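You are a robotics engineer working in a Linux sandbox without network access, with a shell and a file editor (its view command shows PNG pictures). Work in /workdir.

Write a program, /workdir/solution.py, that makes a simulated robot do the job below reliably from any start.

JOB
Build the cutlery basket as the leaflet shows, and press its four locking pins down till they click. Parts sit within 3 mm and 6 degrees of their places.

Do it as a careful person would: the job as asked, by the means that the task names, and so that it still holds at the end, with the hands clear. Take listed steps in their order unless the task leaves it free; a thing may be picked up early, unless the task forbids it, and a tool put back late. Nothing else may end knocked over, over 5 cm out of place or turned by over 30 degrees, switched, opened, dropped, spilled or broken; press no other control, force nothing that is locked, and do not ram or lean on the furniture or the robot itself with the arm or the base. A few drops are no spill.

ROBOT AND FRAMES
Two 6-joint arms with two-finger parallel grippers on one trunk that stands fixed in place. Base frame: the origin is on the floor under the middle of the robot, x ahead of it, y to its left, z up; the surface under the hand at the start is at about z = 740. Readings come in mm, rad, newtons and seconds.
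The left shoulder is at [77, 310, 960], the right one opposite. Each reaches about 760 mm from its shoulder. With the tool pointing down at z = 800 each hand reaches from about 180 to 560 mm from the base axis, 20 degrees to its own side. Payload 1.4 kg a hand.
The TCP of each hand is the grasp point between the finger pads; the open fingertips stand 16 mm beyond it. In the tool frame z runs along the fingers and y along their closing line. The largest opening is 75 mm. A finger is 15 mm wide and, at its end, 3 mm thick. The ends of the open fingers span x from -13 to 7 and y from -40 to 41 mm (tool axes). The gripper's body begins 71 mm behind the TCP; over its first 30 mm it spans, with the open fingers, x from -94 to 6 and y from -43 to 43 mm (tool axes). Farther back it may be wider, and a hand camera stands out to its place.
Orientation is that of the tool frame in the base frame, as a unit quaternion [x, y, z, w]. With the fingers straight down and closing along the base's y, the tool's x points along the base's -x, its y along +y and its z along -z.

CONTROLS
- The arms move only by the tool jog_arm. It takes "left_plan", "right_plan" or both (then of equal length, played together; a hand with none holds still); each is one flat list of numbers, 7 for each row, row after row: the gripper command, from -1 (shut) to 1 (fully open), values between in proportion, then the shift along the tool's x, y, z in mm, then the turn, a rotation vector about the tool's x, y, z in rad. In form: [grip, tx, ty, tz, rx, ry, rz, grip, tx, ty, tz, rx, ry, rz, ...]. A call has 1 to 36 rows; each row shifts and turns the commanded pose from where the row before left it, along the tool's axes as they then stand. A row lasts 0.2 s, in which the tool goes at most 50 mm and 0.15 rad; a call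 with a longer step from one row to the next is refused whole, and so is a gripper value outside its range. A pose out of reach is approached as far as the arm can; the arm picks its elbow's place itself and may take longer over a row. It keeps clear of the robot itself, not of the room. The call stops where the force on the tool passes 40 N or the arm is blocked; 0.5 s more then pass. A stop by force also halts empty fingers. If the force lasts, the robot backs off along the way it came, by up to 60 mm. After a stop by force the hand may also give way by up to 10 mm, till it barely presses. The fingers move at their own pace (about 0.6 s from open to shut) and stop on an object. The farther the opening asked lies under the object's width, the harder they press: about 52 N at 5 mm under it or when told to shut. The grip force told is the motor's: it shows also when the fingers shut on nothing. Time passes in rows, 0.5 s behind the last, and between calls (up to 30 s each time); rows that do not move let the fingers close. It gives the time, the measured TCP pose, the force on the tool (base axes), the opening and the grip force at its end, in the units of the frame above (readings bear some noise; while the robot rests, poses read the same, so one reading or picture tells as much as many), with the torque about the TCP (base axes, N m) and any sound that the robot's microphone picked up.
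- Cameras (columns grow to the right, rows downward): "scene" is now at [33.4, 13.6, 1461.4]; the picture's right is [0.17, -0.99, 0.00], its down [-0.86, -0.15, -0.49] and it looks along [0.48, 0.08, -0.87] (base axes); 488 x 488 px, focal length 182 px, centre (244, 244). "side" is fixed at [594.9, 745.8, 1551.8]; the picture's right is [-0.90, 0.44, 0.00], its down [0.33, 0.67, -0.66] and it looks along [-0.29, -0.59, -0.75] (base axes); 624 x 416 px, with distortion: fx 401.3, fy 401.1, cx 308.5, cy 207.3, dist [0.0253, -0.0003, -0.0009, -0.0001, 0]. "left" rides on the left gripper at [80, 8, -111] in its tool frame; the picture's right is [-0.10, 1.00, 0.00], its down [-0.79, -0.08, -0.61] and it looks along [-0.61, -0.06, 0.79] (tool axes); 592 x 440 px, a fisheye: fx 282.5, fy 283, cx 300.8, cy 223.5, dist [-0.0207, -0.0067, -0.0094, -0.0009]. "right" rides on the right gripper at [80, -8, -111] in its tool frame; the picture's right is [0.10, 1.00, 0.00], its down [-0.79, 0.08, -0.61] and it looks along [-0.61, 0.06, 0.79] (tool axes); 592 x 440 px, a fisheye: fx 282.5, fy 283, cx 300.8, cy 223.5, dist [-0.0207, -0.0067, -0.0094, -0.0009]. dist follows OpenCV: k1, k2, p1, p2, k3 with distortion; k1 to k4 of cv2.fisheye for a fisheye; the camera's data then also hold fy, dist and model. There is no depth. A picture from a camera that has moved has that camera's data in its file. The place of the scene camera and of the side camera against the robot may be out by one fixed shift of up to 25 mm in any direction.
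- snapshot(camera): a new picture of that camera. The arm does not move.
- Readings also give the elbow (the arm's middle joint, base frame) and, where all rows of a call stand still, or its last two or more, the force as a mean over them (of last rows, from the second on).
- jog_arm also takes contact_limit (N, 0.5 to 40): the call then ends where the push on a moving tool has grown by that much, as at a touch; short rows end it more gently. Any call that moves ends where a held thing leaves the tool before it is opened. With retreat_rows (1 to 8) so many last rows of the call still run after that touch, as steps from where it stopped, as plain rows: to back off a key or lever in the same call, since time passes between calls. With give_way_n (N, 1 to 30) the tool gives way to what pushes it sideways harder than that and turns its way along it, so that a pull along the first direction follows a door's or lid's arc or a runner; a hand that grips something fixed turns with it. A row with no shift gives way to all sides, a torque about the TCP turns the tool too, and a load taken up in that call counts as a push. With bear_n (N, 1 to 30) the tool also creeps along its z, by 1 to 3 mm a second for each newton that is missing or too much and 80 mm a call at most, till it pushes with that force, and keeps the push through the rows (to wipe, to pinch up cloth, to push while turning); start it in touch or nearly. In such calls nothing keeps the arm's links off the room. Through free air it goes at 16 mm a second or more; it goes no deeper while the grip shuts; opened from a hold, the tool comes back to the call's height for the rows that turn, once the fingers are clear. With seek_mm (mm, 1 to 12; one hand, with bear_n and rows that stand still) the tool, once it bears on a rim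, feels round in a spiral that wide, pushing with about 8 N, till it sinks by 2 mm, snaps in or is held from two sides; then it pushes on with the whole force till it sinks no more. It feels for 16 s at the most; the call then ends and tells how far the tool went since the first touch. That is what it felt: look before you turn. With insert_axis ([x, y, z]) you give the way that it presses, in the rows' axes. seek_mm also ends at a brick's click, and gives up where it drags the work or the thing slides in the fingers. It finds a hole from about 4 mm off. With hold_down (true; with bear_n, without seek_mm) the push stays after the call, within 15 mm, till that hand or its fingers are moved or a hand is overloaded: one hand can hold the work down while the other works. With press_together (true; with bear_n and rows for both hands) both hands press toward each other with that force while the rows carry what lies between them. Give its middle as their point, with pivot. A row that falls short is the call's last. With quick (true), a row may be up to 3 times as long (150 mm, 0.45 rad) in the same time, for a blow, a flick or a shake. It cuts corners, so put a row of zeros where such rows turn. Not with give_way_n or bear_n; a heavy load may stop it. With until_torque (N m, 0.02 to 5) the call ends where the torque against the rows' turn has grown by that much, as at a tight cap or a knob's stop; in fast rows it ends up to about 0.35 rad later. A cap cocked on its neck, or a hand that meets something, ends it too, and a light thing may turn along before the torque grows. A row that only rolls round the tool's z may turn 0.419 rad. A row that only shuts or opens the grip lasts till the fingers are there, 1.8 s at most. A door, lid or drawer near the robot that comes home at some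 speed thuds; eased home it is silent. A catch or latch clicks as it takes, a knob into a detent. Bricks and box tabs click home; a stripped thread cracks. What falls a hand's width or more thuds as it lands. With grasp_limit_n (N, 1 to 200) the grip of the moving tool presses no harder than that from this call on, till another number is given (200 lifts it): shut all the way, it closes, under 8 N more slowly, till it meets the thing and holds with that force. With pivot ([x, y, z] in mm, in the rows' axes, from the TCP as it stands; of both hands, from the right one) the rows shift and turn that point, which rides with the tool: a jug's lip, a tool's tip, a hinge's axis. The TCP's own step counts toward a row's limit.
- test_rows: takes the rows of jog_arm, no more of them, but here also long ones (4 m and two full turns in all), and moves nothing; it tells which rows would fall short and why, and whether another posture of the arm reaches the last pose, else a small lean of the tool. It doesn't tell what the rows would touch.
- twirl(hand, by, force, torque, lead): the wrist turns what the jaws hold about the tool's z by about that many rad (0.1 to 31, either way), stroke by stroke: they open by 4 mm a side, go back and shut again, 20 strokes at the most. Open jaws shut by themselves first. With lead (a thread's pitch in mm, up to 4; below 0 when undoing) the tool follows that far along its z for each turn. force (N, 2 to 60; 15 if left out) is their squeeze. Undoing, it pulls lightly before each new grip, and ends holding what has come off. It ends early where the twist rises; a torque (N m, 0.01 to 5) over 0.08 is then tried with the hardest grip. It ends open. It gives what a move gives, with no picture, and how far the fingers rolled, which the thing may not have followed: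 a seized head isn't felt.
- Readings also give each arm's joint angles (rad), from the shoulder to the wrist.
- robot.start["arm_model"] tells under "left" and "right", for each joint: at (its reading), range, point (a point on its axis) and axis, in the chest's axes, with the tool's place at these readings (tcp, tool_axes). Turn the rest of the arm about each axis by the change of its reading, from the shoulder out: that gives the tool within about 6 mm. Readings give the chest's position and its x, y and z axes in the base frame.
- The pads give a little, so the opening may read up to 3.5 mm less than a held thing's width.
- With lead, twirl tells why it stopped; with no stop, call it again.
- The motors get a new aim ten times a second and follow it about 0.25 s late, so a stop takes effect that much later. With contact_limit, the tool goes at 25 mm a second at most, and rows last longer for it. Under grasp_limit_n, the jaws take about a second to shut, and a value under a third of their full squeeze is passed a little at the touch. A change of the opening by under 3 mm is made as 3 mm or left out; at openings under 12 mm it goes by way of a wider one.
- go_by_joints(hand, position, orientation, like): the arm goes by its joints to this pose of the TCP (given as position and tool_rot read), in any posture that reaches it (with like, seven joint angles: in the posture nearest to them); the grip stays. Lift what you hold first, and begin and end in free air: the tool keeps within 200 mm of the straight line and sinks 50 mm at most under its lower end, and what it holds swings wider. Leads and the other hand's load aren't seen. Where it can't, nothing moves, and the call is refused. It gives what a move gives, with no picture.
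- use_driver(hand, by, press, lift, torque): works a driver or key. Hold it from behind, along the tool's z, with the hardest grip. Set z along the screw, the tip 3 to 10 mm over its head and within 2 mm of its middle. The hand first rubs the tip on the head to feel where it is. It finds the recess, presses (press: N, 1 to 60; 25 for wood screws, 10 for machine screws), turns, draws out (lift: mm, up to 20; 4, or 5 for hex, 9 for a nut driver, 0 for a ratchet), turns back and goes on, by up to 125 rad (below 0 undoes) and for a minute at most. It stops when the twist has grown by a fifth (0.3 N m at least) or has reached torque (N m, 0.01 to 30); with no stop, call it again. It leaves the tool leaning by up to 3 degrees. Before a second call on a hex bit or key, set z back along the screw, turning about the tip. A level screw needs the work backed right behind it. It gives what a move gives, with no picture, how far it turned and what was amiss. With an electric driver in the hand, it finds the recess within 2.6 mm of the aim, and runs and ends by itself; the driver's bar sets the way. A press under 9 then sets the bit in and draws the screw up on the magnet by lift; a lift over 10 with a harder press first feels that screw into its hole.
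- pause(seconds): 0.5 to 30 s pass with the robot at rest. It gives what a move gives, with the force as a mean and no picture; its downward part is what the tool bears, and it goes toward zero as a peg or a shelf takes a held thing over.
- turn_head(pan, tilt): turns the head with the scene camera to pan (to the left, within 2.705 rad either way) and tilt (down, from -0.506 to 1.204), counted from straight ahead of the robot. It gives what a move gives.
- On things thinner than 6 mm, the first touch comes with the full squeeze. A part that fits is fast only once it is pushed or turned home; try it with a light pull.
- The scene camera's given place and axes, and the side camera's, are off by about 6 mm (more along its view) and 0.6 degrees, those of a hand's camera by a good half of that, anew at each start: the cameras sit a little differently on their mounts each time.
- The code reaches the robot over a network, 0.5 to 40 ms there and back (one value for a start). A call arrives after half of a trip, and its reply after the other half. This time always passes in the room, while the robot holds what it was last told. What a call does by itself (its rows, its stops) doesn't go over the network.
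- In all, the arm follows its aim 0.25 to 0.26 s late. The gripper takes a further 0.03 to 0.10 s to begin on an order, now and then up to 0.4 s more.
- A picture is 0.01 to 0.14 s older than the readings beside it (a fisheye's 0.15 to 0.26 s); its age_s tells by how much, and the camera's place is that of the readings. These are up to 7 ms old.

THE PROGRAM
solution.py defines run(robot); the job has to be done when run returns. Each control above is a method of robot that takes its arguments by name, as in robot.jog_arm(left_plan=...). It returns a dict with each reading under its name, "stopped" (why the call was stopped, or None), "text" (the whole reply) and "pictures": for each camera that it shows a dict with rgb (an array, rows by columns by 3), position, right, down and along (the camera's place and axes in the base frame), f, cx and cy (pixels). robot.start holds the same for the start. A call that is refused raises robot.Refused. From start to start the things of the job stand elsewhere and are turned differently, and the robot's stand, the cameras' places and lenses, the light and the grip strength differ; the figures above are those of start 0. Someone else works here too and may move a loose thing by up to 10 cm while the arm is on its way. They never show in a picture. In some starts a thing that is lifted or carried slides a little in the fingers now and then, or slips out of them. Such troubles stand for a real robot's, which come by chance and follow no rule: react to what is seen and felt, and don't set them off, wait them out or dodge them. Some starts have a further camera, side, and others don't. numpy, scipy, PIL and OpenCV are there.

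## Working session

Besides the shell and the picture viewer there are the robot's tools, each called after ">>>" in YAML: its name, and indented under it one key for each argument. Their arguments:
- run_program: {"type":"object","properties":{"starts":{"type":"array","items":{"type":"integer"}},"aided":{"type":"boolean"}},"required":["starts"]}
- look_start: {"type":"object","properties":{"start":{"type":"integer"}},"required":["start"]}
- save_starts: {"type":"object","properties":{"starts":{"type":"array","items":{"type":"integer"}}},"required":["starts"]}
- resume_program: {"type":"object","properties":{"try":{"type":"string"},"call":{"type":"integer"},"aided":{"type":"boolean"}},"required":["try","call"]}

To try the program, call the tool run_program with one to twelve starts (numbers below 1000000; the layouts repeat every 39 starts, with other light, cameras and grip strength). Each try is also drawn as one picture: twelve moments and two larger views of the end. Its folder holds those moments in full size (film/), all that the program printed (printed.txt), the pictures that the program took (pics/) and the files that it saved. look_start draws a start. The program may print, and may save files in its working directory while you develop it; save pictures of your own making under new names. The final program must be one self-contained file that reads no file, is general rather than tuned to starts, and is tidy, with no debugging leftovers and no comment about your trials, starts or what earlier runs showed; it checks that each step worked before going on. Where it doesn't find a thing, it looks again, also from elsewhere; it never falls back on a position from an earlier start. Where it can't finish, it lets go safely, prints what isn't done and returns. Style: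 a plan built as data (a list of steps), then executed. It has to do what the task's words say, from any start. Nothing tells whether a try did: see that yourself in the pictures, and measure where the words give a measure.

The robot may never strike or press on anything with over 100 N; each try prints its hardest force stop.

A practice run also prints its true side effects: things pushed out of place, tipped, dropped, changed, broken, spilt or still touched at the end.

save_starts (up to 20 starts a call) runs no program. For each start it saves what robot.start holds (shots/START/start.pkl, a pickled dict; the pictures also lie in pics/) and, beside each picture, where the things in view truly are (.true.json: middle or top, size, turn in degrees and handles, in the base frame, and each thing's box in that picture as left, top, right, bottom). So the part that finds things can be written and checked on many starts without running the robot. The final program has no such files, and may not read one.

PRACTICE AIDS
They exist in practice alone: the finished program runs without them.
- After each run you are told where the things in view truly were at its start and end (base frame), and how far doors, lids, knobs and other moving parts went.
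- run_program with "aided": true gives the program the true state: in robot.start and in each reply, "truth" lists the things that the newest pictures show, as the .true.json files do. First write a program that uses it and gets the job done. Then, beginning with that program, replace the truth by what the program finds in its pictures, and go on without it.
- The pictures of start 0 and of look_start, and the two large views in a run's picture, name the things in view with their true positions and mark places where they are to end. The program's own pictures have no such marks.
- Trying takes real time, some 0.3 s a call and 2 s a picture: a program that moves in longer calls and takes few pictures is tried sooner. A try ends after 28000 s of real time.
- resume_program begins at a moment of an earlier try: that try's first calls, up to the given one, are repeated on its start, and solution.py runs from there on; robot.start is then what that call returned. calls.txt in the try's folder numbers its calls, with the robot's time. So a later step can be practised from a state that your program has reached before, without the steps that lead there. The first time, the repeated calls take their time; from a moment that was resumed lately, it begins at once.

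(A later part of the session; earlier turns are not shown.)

>>> run_program:
  starts: [39,79,80,81,82,83,84,85,86,87,88,89]
  aided: true

```text
start 39: the program ran to its end; ended at 1337 s after 852 calls; force stops 0; side effects: none; picture: runs/025_start39/film.png
truly, at the start (base frame, mm): cutlery basket middle [445.0, 51.0, 775.0], turned 177.0 degrees; long divider middle [412.0, 372.0, 782.0], turned -1.0 degrees; long divider middle [411.0, 327.0, 782.0], turned -1.0 degrees; short divider middle [413.0, 507.0, 782.0], turned -1.0 degrees; short divider middle [413.0, 462.0, 782.0], turned -1.0 degrees; short divider middle [412.0, 417.0, 782.0], turned -1.0 degrees; top rail middle [435.0, -240.0, 751.0], turned 0.0 degrees; corner post middle [360.0, -213.0, 784.0], turned -90.0 degrees; corner post middle [547.0, -84.0, 780.0], turned 150.0 degrees; corner post middle [460.0, -213.0, 784.0], turned -90.0 degrees; corner post middle [593.0, -93.0, 775.0], turned -141.0 degrees; locking pin middle [361.0, -269.0, 797.0], turned -90.0 degrees; locking pin middle [410.0, -269.0, 797.0], turned -90.0 degrees; locking pin middle [460.0, -269.0, 797.0], turned -90.0 degrees; locking pin middle [511.0, -267.0, 797.0], turned -90.0 degrees; rail tray middle [435.0, -240.0, 762.0], turned -90.0 degrees
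truly, at the end (base frame, mm): cutlery basket middle [378.0, 22.0, 775.0], turned -178.0 degrees; long divider middle [377.0, 55.0, 783.0], turned 2.0 degrees; long divider middle [379.0, -11.0, 783.0], turned 2.0 degrees; short divider middle [311.0, 20.0, 783.0], turned -88.0 degrees; short divider middle [378.0, 21.0, 783.0], turned -88.0 degrees; short divider middle [445.0, 23.0, 783.0], turned -88.0 degrees; top rail middle [378.0, 21.0, 862.0], turned 2.0 degrees; corner post middle [507.0, -66.0, 832.0], turned -123.0 degrees; corner post middle [250.0, 109.0, 832.0], turned -7.0 degrees; corner post middle [501.0, 116.0, 832.0], turned -21.0 degrees; corner post middle [254.0, -73.0, 832.0], turned -167.0 degrees; locking pin middle [501.0, 116.0, 836.0], turned -59.0 degrees; locking pin middle [255.0, -73.0, 835.0], turned -44.0 degrees; locking pin middle [249.0, 109.0, 835.0], turned -13.0 degrees; locking pin middle [507.0, -66.0, 835.0], turned -73.0 degrees; divider tray middle [412.0, 417.0, 752.0], turned -91.0 degrees
The basket is built and its four pins are locked.
1337.1 362 2926

start 79: the program ran to its end; ended at 1389 s after 774 calls; force stops 0; side effects: none; picture: runs/025_start79/film.png
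truly, at the start (base frame, mm): cutlery basket middle [491.0, -43.0, 775.0], turned 170.0 degrees; long divider middle [453.0, 208.0, 782.0], turned -3.0 degrees; long divider middle [450.0, 163.0, 782.0], turned -3.0 degrees; short divider middle [461.0, 343.0, 782.0], turned -3.0 degrees; short divider middle [458.0, 298.0, 782.0], turned -3.0 degrees; short divider middle [455.0, 253.0, 782.0], turned -3.0 degrees; top rail middle [435.0, -340.0, 751.0], turned 0.0 degrees; corner post middle [360.0, -313.0, 784.0], turned -90.0 degrees; corner post middle [410.0, -313.0, 784.0], turned -90.0 degrees; corner post middle [460.0, -313.0, 784.0], turned -90.0 degrees; corner post middle [517.0, -261.0, 765.0], turned 45.0 degrees; locking pin middle [360.0, -369.0, 797.0], turned -90.0 degrees; locking pin middle [410.0, -369.0, 797.0], turned -90.0 degrees; locking pin middle [460.0, -369.0, 797.0], turned -90.0 degrees; locking pin middle [511.0, -367.0, 797.0], turned -90.0 degrees; divider tray middle [455.0, 253.0, 752.0], turned -93.0 degrees
truly, at the end (base frame, mm): cutlery basket middle [395.0, -11.0, 775.0], turned -180.0 degrees; long divider middle [395.0, -44.0, 783.0], turned 0.0 degrees; long divider middle [395.0, 22.0, 783.0], turned 0.0 degrees; short divider middle [328.0, -11.0, 783.0], turned -90.0 degrees; short divider middle [395.0, -11.0, 783.0], turned -90.0 degrees; short divider middle [462.0, -10.0, 783.0], turned -90.0 degrees; top rail middle [396.0, -11.0, 862.0], turned 0.0 degrees; corner post middle [269.0, -102.0, 832.0], turned -87.0 degrees; corner post middle [521.0, 80.0, 832.0], turned -26.0 degrees; corner post middle [270.0, 80.0, 832.0], turned -58.0 degrees; corner post middle [522.0, -102.0, 832.0], turned -157.0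 degrees; locking pin middle [269.0, 79.0, 835.0], turned 91.0 degrees; locking pin middle [270.0, -103.0, 835.0], turned -15.0 degrees; locking pin middle [521.0, 80.0, 835.0], turned -30.0 degrees; locking pin middle [522.0, -102.0, 835.0], turned -60.0 degrees; rail tray middle [449.0, -352.0, 762.0], turned -88.0 degrees
Setback: the right arm was stopped in row 8 (right hand): the held thing left the tool; the commanded pose is now the measured one
Setback: the right arm was stopped in row 7 (right hand): the held thing left the tool; the commanded pose is now the measured one
Setback: the right arm was stopped in row 11 (right hand): the held thing left the tool; the commanded pose is now the measured one
Setback: the pin isn't where it was
Setback: the pin isn't where it was
The basket is built and its four pins are locked.
1389.3 283 2762

start 80: the program ran to its end; ended at 1121 s after 651 calls; force stops 0; side effects: none; picture: runs/025_start80/film.png
truly, at the start (base frame, mm): cutlery basket middle [359.0, 27.0, 775.0], turned -168.0 degrees; long divider middle [335.0, 313.0, 782.0], turned -1.0 degrees; long divider middle [334.0, 268.0, 782.0], turned -1.0 degrees; short divider middle [337.0, 447.0, 782.0], turned -1.0 degrees; short divider middle [337.0, 402.0, 782.0], turned -1.0 degrees; short divider middle [336.0, 357.0, 782.0], turned -1.0 degrees; top rail middle [333.0, -286.0, 751.0], turned -5.0 degrees; corner post middle [261.0, -253.0, 784.0], turned -95.0 degrees; corner post middle [466.0, -147.0, 775.0], turned 107.0 degrees; corner post middle [360.0, -261.0, 784.0], turned -95.0 degrees; corner post middle [461.0, -252.0, 771.0], turned -39.0 degrees; locking pin middle [257.0, -308.0, 797.0], turned -95.0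 degrees; locking pin middle [306.0, -312.0, 797.0], turned -95.0 degrees; locking pin middle [356.0, -316.0, 797.0], turned -95.0 degrees; locking pin middle [407.0, -319.0, 797.0], turned -95.0 degrees; divider tray middle [336.0, 357.0, 752.0], turned -91.0 degrees
truly, at the end (base frame, mm): cutlery basket middle [354.0, 29.0, 775.0], turned -166.0 degrees; long divider middle [346.0, 61.0, 783.0], turned 14.0 degrees; long divider middle [362.0, -4.0, 783.0], turned 14.0 degrees; short divider middle [289.0, 12.0, 783.0], turned -76.0 degrees; short divider middle [354.0, 29.0, 783.0], turned -76.0 degrees; short divider middle [419.0, 45.0, 783.0], turned -76.0 degrees; top rail middle [354.0, 28.0, 862.0], turned 14.0 degrees; corner post middle [209.0, 85.0, 832.0], turned -164.0 degrees; corner post middle [453.0, 148.0, 832.0], turned -98.0 degrees; corner post middle [254.0, -91.0, 832.0], turned -75.0 degrees; corner post middle [499.0, -28.0, 832.0], turned -136.0 degrees; locking pin middle [453.0, 148.0, 835.0], turned -17.0 degrees; locking pin middle [209.0, 85.0, 835.0], turned -45.0 degrees; locking pin middle [254.0, -91.0, 835.0], turned -31.0 degrees; locking pin middle [499.0, -28.0, 835.0], turned -61.0 degrees; divider tray middle [336.0, 357.0, 752.0], turned -91.0 degrees
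Setback: the fingers don't get round the post
The basket is built and its four pins are locked.
1120.9 246 2250

start 81: the program ran to its end; ended at 1064 s after 613 calls; force stops 0; side effects: none; picture: runs/025_start81/film.png
truly, at the start (base frame, mm): cutlery basket middle [537.0, -112.0, 775.0], turned 3.0 degrees; long divider middle [475.0, 186.0, 782.0], turned 0.0 degrees; long divider middle [475.0, 141.0, 782.0], turned 0.0 degrees; short divider middle [475.0, 321.0, 782.0], turned 0.0 degrees; short divider middle [475.0, 276.0, 782.0], turned 0.0 degrees; short divider middle [475.0, 231.0, 782.0], turned 0.0 degrees; top rail middle [476.0, -398.0, 751.0], turned -5.0 degrees; corner post middle [404.0, -365.0, 784.0], turned -95.0 degrees; corner post middle [446.0, -243.0, 782.0], turned -71.0 degrees; corner post middle [504.0, -373.0, 784.0], turned -95.0 degrees; corner post middle [553.0, -377.0, 784.0], turned -95.0 degrees; locking pin middle [400.0, -420.0, 797.0], turned -95.0 degrees; locking pin middle [450.0, -424.0, 797.0], turned -95.0 degrees; locking pin middle [499.0, -428.0, 797.0], turned -95.0 degrees; locking pin middle [551.0, -431.0, 797.0], turned -95.0 degrees; divider tray middle [475.0, 231.0, 752.0], turned -90.0 degrees
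truly, at the end (base frame, mm): cutlery basket middle [393.0, -68.0, 775.0], turned 90.0 degrees; long divider middle [425.0, -68.0, 783.0], turned -90.0 degrees; long divider middle [359.0, -68.0, 783.0], turned -90.0 degrees; short divider middle [392.0, -68.0, 783.0], turned 0.0 degrees; short divider middle [392.0, -135.0, 783.0], turned 0.0 degrees; short divider middle [392.0, -1.0, 783.0], turned 0.0 degrees; top rail middle [392.0, -69.0, 862.0], turned 90.0 degrees; corner post middle [483.0, -195.0, 832.0], turned -75.0 degrees; corner post middle [301.0, -194.0, 832.0], turned 94.0 degrees; corner post middle [484.0, 58.0, 832.0], turned -22.0 degrees; corner post middle [302.0, 58.0, 832.0], turned -92.0 degrees; locking pin middle [483.0, -194.0, 835.0], turned -60.0 degrees; locking pin middle [301.0, -194.0, 835.0], turned -30.0 degrees; locking pin middle [302.0, 58.0, 835.0], turned 0.0 degrees; locking pin middle [484.0, 58.0, 836.0], turned -30.0 degrees; rail tray middle [476.0, -397.0, 762.0], turned -95.0 degrees
The basket is built and its four pins are locked.
1064.1 229 2196

start 82: the program ran to its end; ended at 1700 s after 1005 calls; force stops 0; side effects: none; picture: runs/025_start82/film.png
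truly, at the start (base frame, mm): cutlery basket middle [386.0, 82.0, 775.0], turned -175.0 degrees; long divider middle [436.0, 324.0, 782.0], turned -2.0 degrees; long divider middle [434.0, 279.0, 782.0], turned -2.0 degrees; short divider middle [440.0, 459.0, 782.0], turned -2.0 degrees; short divider middle [439.0, 414.0, 782.0], turned -2.0 degrees; short divider middle [437.0, 369.0, 782.0], turned -2.0 degrees; top rail middle [441.0, -246.0, 751.0], turned 5.0 degrees; corner post middle [364.0, -226.0, 784.0], turned -85.0 degrees; corner post middle [366.0, -88.0, 751.0], turned -39.0 degrees; corner post middle [586.0, -58.0, 751.0], turned 172.0 degrees; corner post middle [555.0, -64.0, 751.0], turned 0.0 degrees; locking pin middle [369.0, -281.0, 797.0], turned -85.0 degrees; locking pin middle [419.0, -277.0, 797.0], turned -85.0 degrees; locking pin middle [468.0, -273.0, 797.0], turned -85.0 degrees; locking pin middle [519.0, -267.0, 797.0], turned -85.0 degrees; rail tray middle [441.0, -246.0, 762.0], turned -85.0 degrees
truly, at the end (base frame, mm): cutlery basket middle [361.0, 53.0, 775.0], turned 90.0 degrees; long divider middle [328.0, 53.0, 783.0], turned -90.0 degrees; long divider middle [394.0, 53.0, 783.0], turned -90.0 degrees; short divider middle [360.0, -14.0, 783.0], turned 0.0 degrees; short divider middle [361.0, 53.0, 783.0], turned 0.0 degrees; short divider middle [361.0, 120.0, 783.0], turned 0.0 degrees; top rail middle [361.0, 53.0, 862.0], turned 90.0 degrees; corner post middle [453.0, 178.0, 832.0], turned -67.0 degrees; corner post middle [271.0, 180.0, 832.0], turned -156.0 degrees; corner post middle [451.0, -74.0, 832.0], turned 52.0 degrees; corner post middle [269.0, -72.0, 832.0], turned -23.0 degrees; locking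 pin middle [269.0, -73.0, 835.0], turned -46.0 degrees; locking pin middle [451.0, -74.0, 835.0], turned -75.0 degrees; locking pin middle [271.0, 179.0, 835.0], turned -15.0 degrees; locking pin middle [453.0, 178.0, 836.0], turned -60.0 degrees; divider tray middle [437.0, 369.0, 752.0], turned -92.0 degrees
Setback: the post won't go in
Setback: the right arm can't reach the seat of the post
Setback: the post won't go in
Setback: the right arm was stopped in row 7 (right hand): the arm was blocked; the commanded pose is now the measured one
The basket is built and its four pins are locked.
1699.7 408 3519

start 83: the program ran to its end; ended at 1202 s after 679 calls; force stops 0; side effects: none; picture: runs/025_start83/film.png
truly, at the start (base frame, mm): cutlery basket middle [358.0, 14.0, 775.0], turned -171.0 degrees; long divider middle [351.0, 277.0, 782.0], turned 8.0 degrees; long divider middle [358.0, 233.0, 782.0], turned 8.0 degrees; short divider middle [332.0, 411.0, 782.0], turned 8.0 degrees; short divider middle [339.0, 367.0, 782.0], turned 8.0 degrees; short divider middle [345.0, 322.0, 782.0], turned 8.0 degrees; top rail middle [335.0, -290.0, 751.0], turned 0.0 degrees; corner post middle [260.0, -263.0, 784.0], turned -90.0 degrees; corner post middle [361.0, -124.0, 751.0], turned -47.0 degrees; corner post middle [307.0, -367.0, 764.0], turned 45.0 degrees; corner post middle [491.0, -145.0, 775.0], turned 111.0 degrees; locking pin middle [261.0, -319.0, 797.0], turned -90.0 degrees; locking pin middle [310.0, -319.0, 797.0], turned -90.0 degrees; locking pin middle [360.0, -319.0, 797.0], turned -90.0 degrees; locking pin middle [411.0, -317.0, 797.0], turned -90.0 degrees; divider tray middle [345.0, 322.0, 752.0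], turned -82.0 degrees
truly, at the end (base frame, mm): cutlery basket middle [358.0, 14.0, 775.0], turned -171.0 degrees; long divider middle [353.0, 47.0, 783.0], turned 9.0 degrees; long divider middle [363.0, -18.0, 783.0], turned 9.0 degrees; short divider middle [292.0, 3.0, 783.0], turned -81.0 degrees; short divider middle [358.0, 14.0, 783.0], turned -81.0 degrees; short divider middle [424.0, 25.0, 783.0], turned -81.0 degrees; top rail middle [358.0, 14.0, 862.0], turned 9.0 degrees; corner post middle [219.0, 84.0, 832.0], turned -148.0 degrees; corner post middle [468.0, 124.0, 832.0], turned 120.0 degrees; corner post middle [497.0, -56.0, 832.0], turned 152.0 degrees; corner post middle [248.0, -95.0, 832.0], turned 151.0 degrees; locking pin middle [220.0, 84.0, 835.0], turned -21.0 degrees; locking pin middle [248.0, -95.0, 835.0], turned -21.0 degrees; locking pin middle [468.0, 124.0, 835.0], turned -66.0 degrees; locking pin middle [497.0, -56.0, 835.0], turned -66.0 degrees; divider tray middle [345.0, 322.0, 752.0], turned -82.0 degrees
The basket is built and its four pins are locked.
1202.4 249 2366

start 84: the program ran to its end; ended at 1368 s after 811 calls; force stops 0; side effects: none; picture: runs/025_start84/film.png
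truly, at the start (base frame, mm): cutlery basket middle [466.0, -46.0, 775.0], turned 4.0 degrees; long divider middle [443.0, 230.0, 782.0], turned -4.0 degrees; long divider middle [440.0, 185.0, 782.0], turned -4.0 degrees; short divider middle [453.0, 364.0, 782.0], turned -4.0 degrees; short divider middle [450.0, 319.0, 782.0], turned -4.0 degrees; short divider middle [446.0, 275.0, 782.0], turned -4.0 degrees; top rail middle [440.0, -358.0, 751.0], turned -1.0 degrees; corner post middle [365.0, -329.0, 784.0], turned -91.0 degrees; corner post middle [550.0, -196.0, 775.0], turned 74.0 degrees; corner post middle [643.0, -243.0, 766.0], turned 104.0 degrees; corner post middle [273.0, -248.0, 786.0], turned -111.0 degrees; locking pin middle [365.0, -385.0, 797.0], turned -91.0 degrees; locking pin middle [415.0, -386.0, 797.0], turned -91.0 degrees; locking pin middle [464.0, -387.0, 797.0], turned -91.0 degrees; locking pin middle [516.0, -386.0, 797.0], turned -91.0 degrees; rail tray middle [440.0, -358.0, 762.0], turned -91.0 degrees
truly, at the end (base frame, mm): cutlery basket middle [406.0, -17.0, 775.0], turned 0.0 degrees; long divider middle [406.0, 16.0, 783.0], turned 0.0 degrees; long divider middle [405.0, -50.0, 783.0], turned 0.0 degrees; short divider middle [338.0, -16.0, 783.0], turned -90.0 degrees; short divider middle [473.0, -16.0, 783.0], turned -90.0 degrees; short divider middle [405.0, -16.0, 783.0], turned -90.0 degrees; top rail middle [406.0, -17.0, 862.0], turned 0.0 degrees; corner post middle [280.0, 74.0, 832.0], turned -92.0 degrees; corner post middle [532.0, 74.0, 832.0], turned 161.0 degrees; corner post middle [279.0, -108.0, 832.0], turned 12.0 degrees; corner post middle [532.0, -108.0, 832.0], turned -112.0 degrees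; locking pin middle [280.0, -108.0, 835.0], turned -29.0 degrees; locking pin middle [280.0, 74.0, 835.0], turned 0.0 degrees; locking pin middle [532.0, 74.0, 835.0], turned -30.0 degrees; locking pin middle [532.0, -108.0, 835.0], turned -59.0 degrees; rail tray middle [440.0, -358.0, 762.0], turned -91.0 degrees
Setback: the post won't go in
The basket is built and its four pins are locked.
1368.5 322 2880

start 85: the program ran to its end; ended at 1266 s after 707 calls; force stops 0; side effects: none; picture: runs/025_start85/film.png
truly, at the start (base frame, mm): cutlery basket middle [509.0, 66.0, 775.0], turned -88.0 degrees; long divider middle [467.0, 340.0, 782.0], turned -3.0 degrees; long divider middle [465.0, 295.0, 782.0], turned -3.0 degrees; short divider middle [473.0, 474.0, 782.0], turned -3.0 degrees; short divider middle [471.0, 429.0, 782.0], turned -3.0 degrees; short divider middle [469.0, 385.0, 782.0], turned -3.0 degrees; top rail middle [490.0, -290.0, 751.0], turned -4.0 degrees; corner post middle [417.0, -257.0, 784.0], turned -94.0 degrees; corner post middle [518.0, -212.0, 765.0], turned 5.0 degrees; corner post middle [580.0, -125.0, 751.0], turned 176.0 degrees; corner post middle [566.0, -268.0, 784.0], turned -94.0 degrees; locking pin middle [413.0, -313.0, 797.0], turned -94.0 degrees; locking pin middle [463.0, -316.0, 797.0], turned -94.0 degrees; locking pin middle [513.0, -320.0, 797.0], turned -94.0 degrees; locking pin middle [564.0, -322.0, 797.0], turned -94.0 degrees; divider tray middle [469.0, 385.0, 752.0], turned -93.0 degrees
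truly, at the end (base frame, mm): cutlery basket middle [393.0, 22.0, 775.0], turned -90.0 degrees; long divider middle [360.0, 22.0, 783.0], turned -90.0 degrees; long divider middle [426.0, 22.0, 783.0], turned -90.0 degrees; short divider middle [392.0, -45.0, 783.0], turned 0.0 degrees; short divider middle [393.0, 22.0, 783.0], turned 0.0 degrees; short divider middle [394.0, 89.0, 783.0], turned 0.0 degrees; top rail middle [393.0, 21.0, 862.0], turned 90.0 degrees; corner post middle [303.0, 148.0, 832.0], turned -90.0 degrees; corner post middle [484.0, -105.0, 832.0], turned -97.0 degrees; corner post middle [485.0, 147.0, 832.0], turned 22.0 degrees; corner post middle [302.0, -104.0, 832.0], turned -106.0 degrees; locking pin middle [302.0, -104.0, 835.0], turned 90.0 degrees; locking pin middle [484.0, -105.0, 835.0], turned -75.0 degrees; locking pin middle [303.0, 148.0, 835.0], turned -15.0 degrees; locking pin middle [485.0, 147.0, 836.0], turned -60.0 degrees; divider tray middle [469.0, 385.0, 752.0], turned -93.0 degrees
Setback: the right arm was stopped in row 8 (right hand): the held thing left the tool; the commanded pose is now the measured one
The basket is built and its four pins are locked.
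1265.7 261 2473

start 86: the program ran to its end; ended at 1082 s after 604 calls; force stops 0; side effects: none; picture: runs/025_start86/film.png
truly, at the start (base frame, mm): cutlery basket middle [351.0, 47.0, 775.0], turned 77.0 degrees; long divider middle [381.0, 366.0, 782.0], turned -6.0 degrees; long divider middle [376.0, 321.0, 782.0], turned -6.0 degrees; short divider middle [394.0, 500.0, 782.0], turned -6.0 degrees; short divider middle [390.0, 455.0, 782.0], turned -6.0 degrees; short divider middle [385.0, 411.0, 782.0], turned -6.0 degrees; top rail middle [377.0, -273.0, 751.0], turned -2.0 degrees; corner post middle [303.0, -244.0, 784.0], turned -92.0 degrees; corner post middle [477.0, -217.0, 759.0], turned -58.0 degrees; corner post middle [403.0, -247.0, 784.0], turned -92.0 degrees; corner post middle [453.0, -248.0, 784.0], turned -92.0 degrees; locking pin middle [302.0, -299.0, 797.0], turned -92.0 degrees; locking pin middle [351.0, -301.0, 797.0], turned -92.0 degrees; locking pin middle [401.0, -302.0, 797.0], turned -92.0 degrees; locking pin middle [453.0, -302.0, 797.0], turned -92.0 degrees; divider tray middle [385.0, 411.0, 752.0], turned -96.0 degrees
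truly, at the end (base frame, mm): cutlery basket middle [351.0, 48.0, 775.0], turned 78.0 degrees; long divider middle [318.0, 55.0, 783.0], turned -102.0 degrees; long divider middle [382.0, 41.0, 783.0], turned -102.0 degrees; short divider middle [336.0, -18.0, 783.0], turned -12.0 degrees; short divider middle [350.0, 48.0, 783.0], turned -12.0 degrees; short divider middle [364.0, 113.0, 783.0], turned -12.0 degrees; top rail middle [350.0, 48.0, 862.0], turned 78.0 degrees; corner post middle [466.0, 151.0, 832.0], turned -35.0 degrees; corner post middle [413.0, -95.0, 832.0], turned -140.0 degrees; corner post middle [288.0, 191.0, 832.0], turned -11.0 degrees; corner post middle [234.0, -56.0, 832.0], turned -102.0 degrees; locking pin middle [466.0, 151.0, 835.0], turned -59.0 degrees; locking pin middle [235.0, -56.0, 835.0], turned -42.0 degrees; locking pin middle [412.0, -95.0, 835.0], turned -58.0 degrees; locking pin middle [288.0, 190.0, 835.0], turned -27.0 degrees; divider tray middle [385.0, 411.0, 752.0], turned -96.0 degrees
The basket is built and its four pins are locked.
1081.8 220 2204

start 87: the program ran to its end; ended at 1337 s after 732 calls; force stops 0; side effects: none; picture: runs/025_start87/film.png
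truly, at the start (base frame, mm): cutlery basket middle [601.0, -28.0, 775.0], turned -96.0 degrees; long divider middle [520.0, 241.0, 782.0], turned -3.0 degrees; long divider middle [518.0, 196.0, 782.0], turned -3.0 degrees; short divider middle [527.0, 376.0, 782.0], turned -3.0 degrees; short divider middle [525.0, 331.0, 782.0], turned -3.0 degrees; short divider middle [523.0, 286.0, 782.0], turned -3.0 degrees; top rail middle [535.0, -340.0, 751.0], turned 0.0 degrees; corner post middle [409.0, -365.0, 772.0], turned 141.0 degrees; corner post middle [456.0, -261.0, 765.0], turned 171.0 degrees; corner post middle [418.0, -244.0, 769.0], turned 173.0 degrees; corner post middle [736.0, -224.0, 766.0], turned 34.0 degrees; locking pin middle [460.0, -369.0, 797.0], turned -90.0 degrees; locking pin middle [510.0, -369.0, 797.0], turned -90.0 degrees; locking pin middle [560.0, -369.0, 797.0], turned -90.0 degrees; locking pin middle [611.0, -367.0, 797.0], turned -90.0 degrees; divider tray middle [523.0, 286.0, 752.0], turned -93.0 degrees
truly, at the end (base frame, mm): cutlery basket middle [455.0, -15.0, 775.0], turned -91.0 degrees; long divider middle [487.0, -15.0, 783.0], turned -91.0 degrees; long divider middle [421.0, -14.0, 783.0], turned -91.0 degrees; short divider middle [453.0, -82.0, 783.0], turned -1.0 degrees; short divider middle [454.0, -15.0, 783.0], turned -1.0 degrees; short divider middle [455.0, 52.0, 783.0], turned -1.0 degrees; top rail middle [455.0, -15.0, 862.0], turned 89.0 degrees; corner post middle [544.0, -142.0, 832.0], turned -82.0 degrees; corner post middle [366.0, 113.0, 832.0], turned 53.0 degrees; corner post middle [548.0, 110.0, 832.0], turned 123.0 degrees; corner post middle [362.0, -139.0, 832.0], turned -67.0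 degrees; locking pin middle [544.0, -142.0, 835.0], turned -60.0 degrees; locking pin middle [366.0, 113.0, 835.0], turned 0.0 degrees; locking pin middle [548.0, 110.0, 835.0], turned -45.0 degrees; locking pin middle [362.0, -139.0, 835.0], turned -60.0 degrees; rail tray middle [531.0, -341.0, 762.0], turned -89.0 degrees
Setback: no hand can take a post to its seat
Setback: no hand can take a post to its seat
Setback: no hand can take a post to its seat
Setback: no hand can take a post to its seat
Setback: the right arm finds no free way
Setback: the right arm was stopped in row 6 (right hand): the arm was blocked; the commanded pose is now the measured one
The basket is built and its four pins are locked.
1336.8 267 2624

start 88: the program ran to its end; ended at 1144 s after 661 calls; force stops 0; side effects: none; picture: runs/025_start88/film.png
truly, at the start (base frame, mm): cutlery basket middle [472.0, -76.0, 775.0], turned -90.0 degrees; long divider middle [503.0, 208.0, 782.0], turned 7.0 degrees; long divider middle [509.0, 163.0, 782.0], turned 7.0 degrees; short divider middle [486.0, 342.0, 782.0], turned 7.0 degrees; short divider middle [491.0, 297.0, 782.0], turned 7.0 degrees; short divider middle [497.0, 252.0, 782.0], turned 7.0 degrees; top rail middle [472.0, -399.0, 751.0], turned 2.0 degrees; corner post middle [396.0, -375.0, 784.0], turned -88.0 degrees; corner post middle [505.0, -248.0, 775.0], turned -110.0 degrees; corner post middle [656.0, -403.0, 775.0], turned -155.0 degrees; corner post middle [368.0, -328.0, 764.0], turned 49.0 degrees; locking pin middle [399.0, -430.0, 797.0], turned -88.0 degrees; locking pin middle [449.0, -429.0, 797.0], turned -88.0 degrees; locking pin middle [498.0, -427.0, 797.0], turned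 -88.0 degrees; locking pin middle [550.0, -424.0, 797.0], turned -88.0 degrees; rail tray middle [472.0, -399.0, 762.0], turned -88.0 degrees
truly, at the end (base frame, mm): cutlery basket middle [397.0, -61.0, 775.0], turned -90.0 degrees; long divider middle [430.0, -61.0, 783.0], turned -90.0 degrees; long divider middle [364.0, -61.0, 783.0], turned -90.0 degrees; short divider middle [396.0, 7.0, 783.0], turned 0.0 degrees; short divider middle [397.0, -127.0, 783.0], turned 0.0 degrees; short divider middle [397.0, -60.0, 783.0], turned 0.0 degrees; top rail middle [397.0, -61.0, 862.0], turned 90.0 degrees; corner post middle [488.0, -186.0, 832.0], turned -140.0 degrees; corner post middle [488.0, 65.0, 832.0], turned 36.0 degrees; corner post middle [306.0, 65.0, 832.0], turned -97.0 degrees; corner post middle [306.0, -187.0, 832.0], turned -157.0 degrees; locking pin middle [488.0, -187.0, 835.0], turned -45.0 degrees; locking pin middle [306.0, 65.0, 835.0], turned 15.0 degrees; locking pin middle [306.0, -187.0, 835.0], turned -30.0 degrees; locking pin middle [488.0, 65.0, 836.0], turned -30.0 degrees; rail tray middle [472.0, -399.0, 762.0], turned -88.0 degrees
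The basket is built and its four pins are locked.
1144.3 246 2327

start 89: the program ran to its end; ended at 1155 s after 669 calls; force stops 0; side effects: none; picture: runs/025_start89/film.png
truly, at the start (base frame, mm): cutlery basket middle [532.0, 37.0, 775.0], turned -75.0 degrees; long divider middle [542.0, 310.0, 782.0], turned 1.0 degrees; long divider middle [542.0, 265.0, 782.0], turned 1.0 degrees; short divider middle [541.0, 445.0, 782.0], turned 1.0 degrees; short divider middle [541.0, 400.0, 782.0], turned 1.0 degrees; short divider middle [542.0, 355.0, 782.0], turned 1.0 degrees; top rail middle [518.0, -285.0, 751.0], turned 0.0 degrees; corner post middle [443.0, -259.0, 784.0], turned -90.0 degrees; corner post middle [493.0, -258.0, 784.0], turned -90.0 degrees; corner post middle [463.0, -206.0, 765.0], turned 170.0 degrees; corner post middle [593.0, -258.0, 784.0], turned -90.0 degrees; locking pin middle [444.0, -314.0, 797.0], turned -90.0 degrees; locking pin middle [494.0, -314.0, 797.0], turned -90.0 degrees; locking pin middle [543.0, -314.0, 797.0], turned -90.0 degrees; locking pin middle [595.0, -312.0, 797.0], turned -90.0 degrees; divider tray middle [542.0, 355.0, 752.0], turned -89.0 degrees
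truly, at the end (base frame, mm): cutlery basket middle [453.0, 10.0, 775.0], turned -90.0 degrees; long divider middle [486.0, 10.0, 783.0], turned -90.0 degrees; long divider middle [420.0, 10.0, 783.0], turned -90.0 degrees; short divider middle [453.0, 77.0, 783.0], turned 0.0 degrees; short divider middle [453.0, 10.0, 783.0], turned 0.0 degrees; short divider middle [453.0, -57.0, 783.0], turned 0.0 degrees; top rail middle [454.0, 10.0, 862.0], turned 90.0 degrees; corner post middle [363.0, -116.0, 832.0], turned -119.0 degrees; corner post middle [545.0, -116.0, 832.0], turned -72.0 degrees; corner post middle [544.0, 136.0, 832.0], turned 68.0 degrees; corner post middle [362.0, 136.0, 832.0], turned -45.0 degrees; locking pin middle [362.0, -116.0, 835.0], turned -30.0 degrees; locking pin middle [545.0, -116.0, 835.0], turned -75.0 degrees; locking pin middle [544.0, 136.0, 835.0], turned -45.0 degrees; locking pin middle [362.0, 136.0, 835.0], turned -15.0 degrees; divider tray middle [542.0, 355.0, 752.0], turned -89.0 degrees
Setback: the right arm was stopped in row 7 (right hand): the arm was blocked; the commanded pose is now the measured one
The basket is built and its four pins are locked.
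1154.8 257 2413
```

```bash
cd /workdir; ls; ls runs | tail -30; wc -l src/*.py; cat dev/build.sh
```

```text
dev
old
pics
runs
shots
solution.py
src
start0
tr.py
tr2.py
023_start48
023_start49
023_start50
023_start55
023_start56
023_start57
024_start63
024_start64
024_start65
024_start66
024_start67
024_start68
024_start69
024_start70
024_start71
024_start72
024_start74
024_start75
025_start39
025_start79
025_start80
025_start81
025_start82
025_start83
025_start84
025_start85
025_start86
025_start87
025_start88
025_start89
   199 src/a_base.py
   278 src/b_models.py
   205 src/c_view.py
   321 src/d_world.py
   380 src/e_find.py
   150 src/f_arm.py
   113 src/g_plan.py
   210 src/h_grips.py
   402 src/i_work.py
   378 src/j_job.py
  2636 total
#!/bin/bash
cd /workdir; cat src/[a-z]_*.py > dev/sol.py; cp dev/sol.py solution.py; for f in "$@"; do cat $f >> solution.py; done
```

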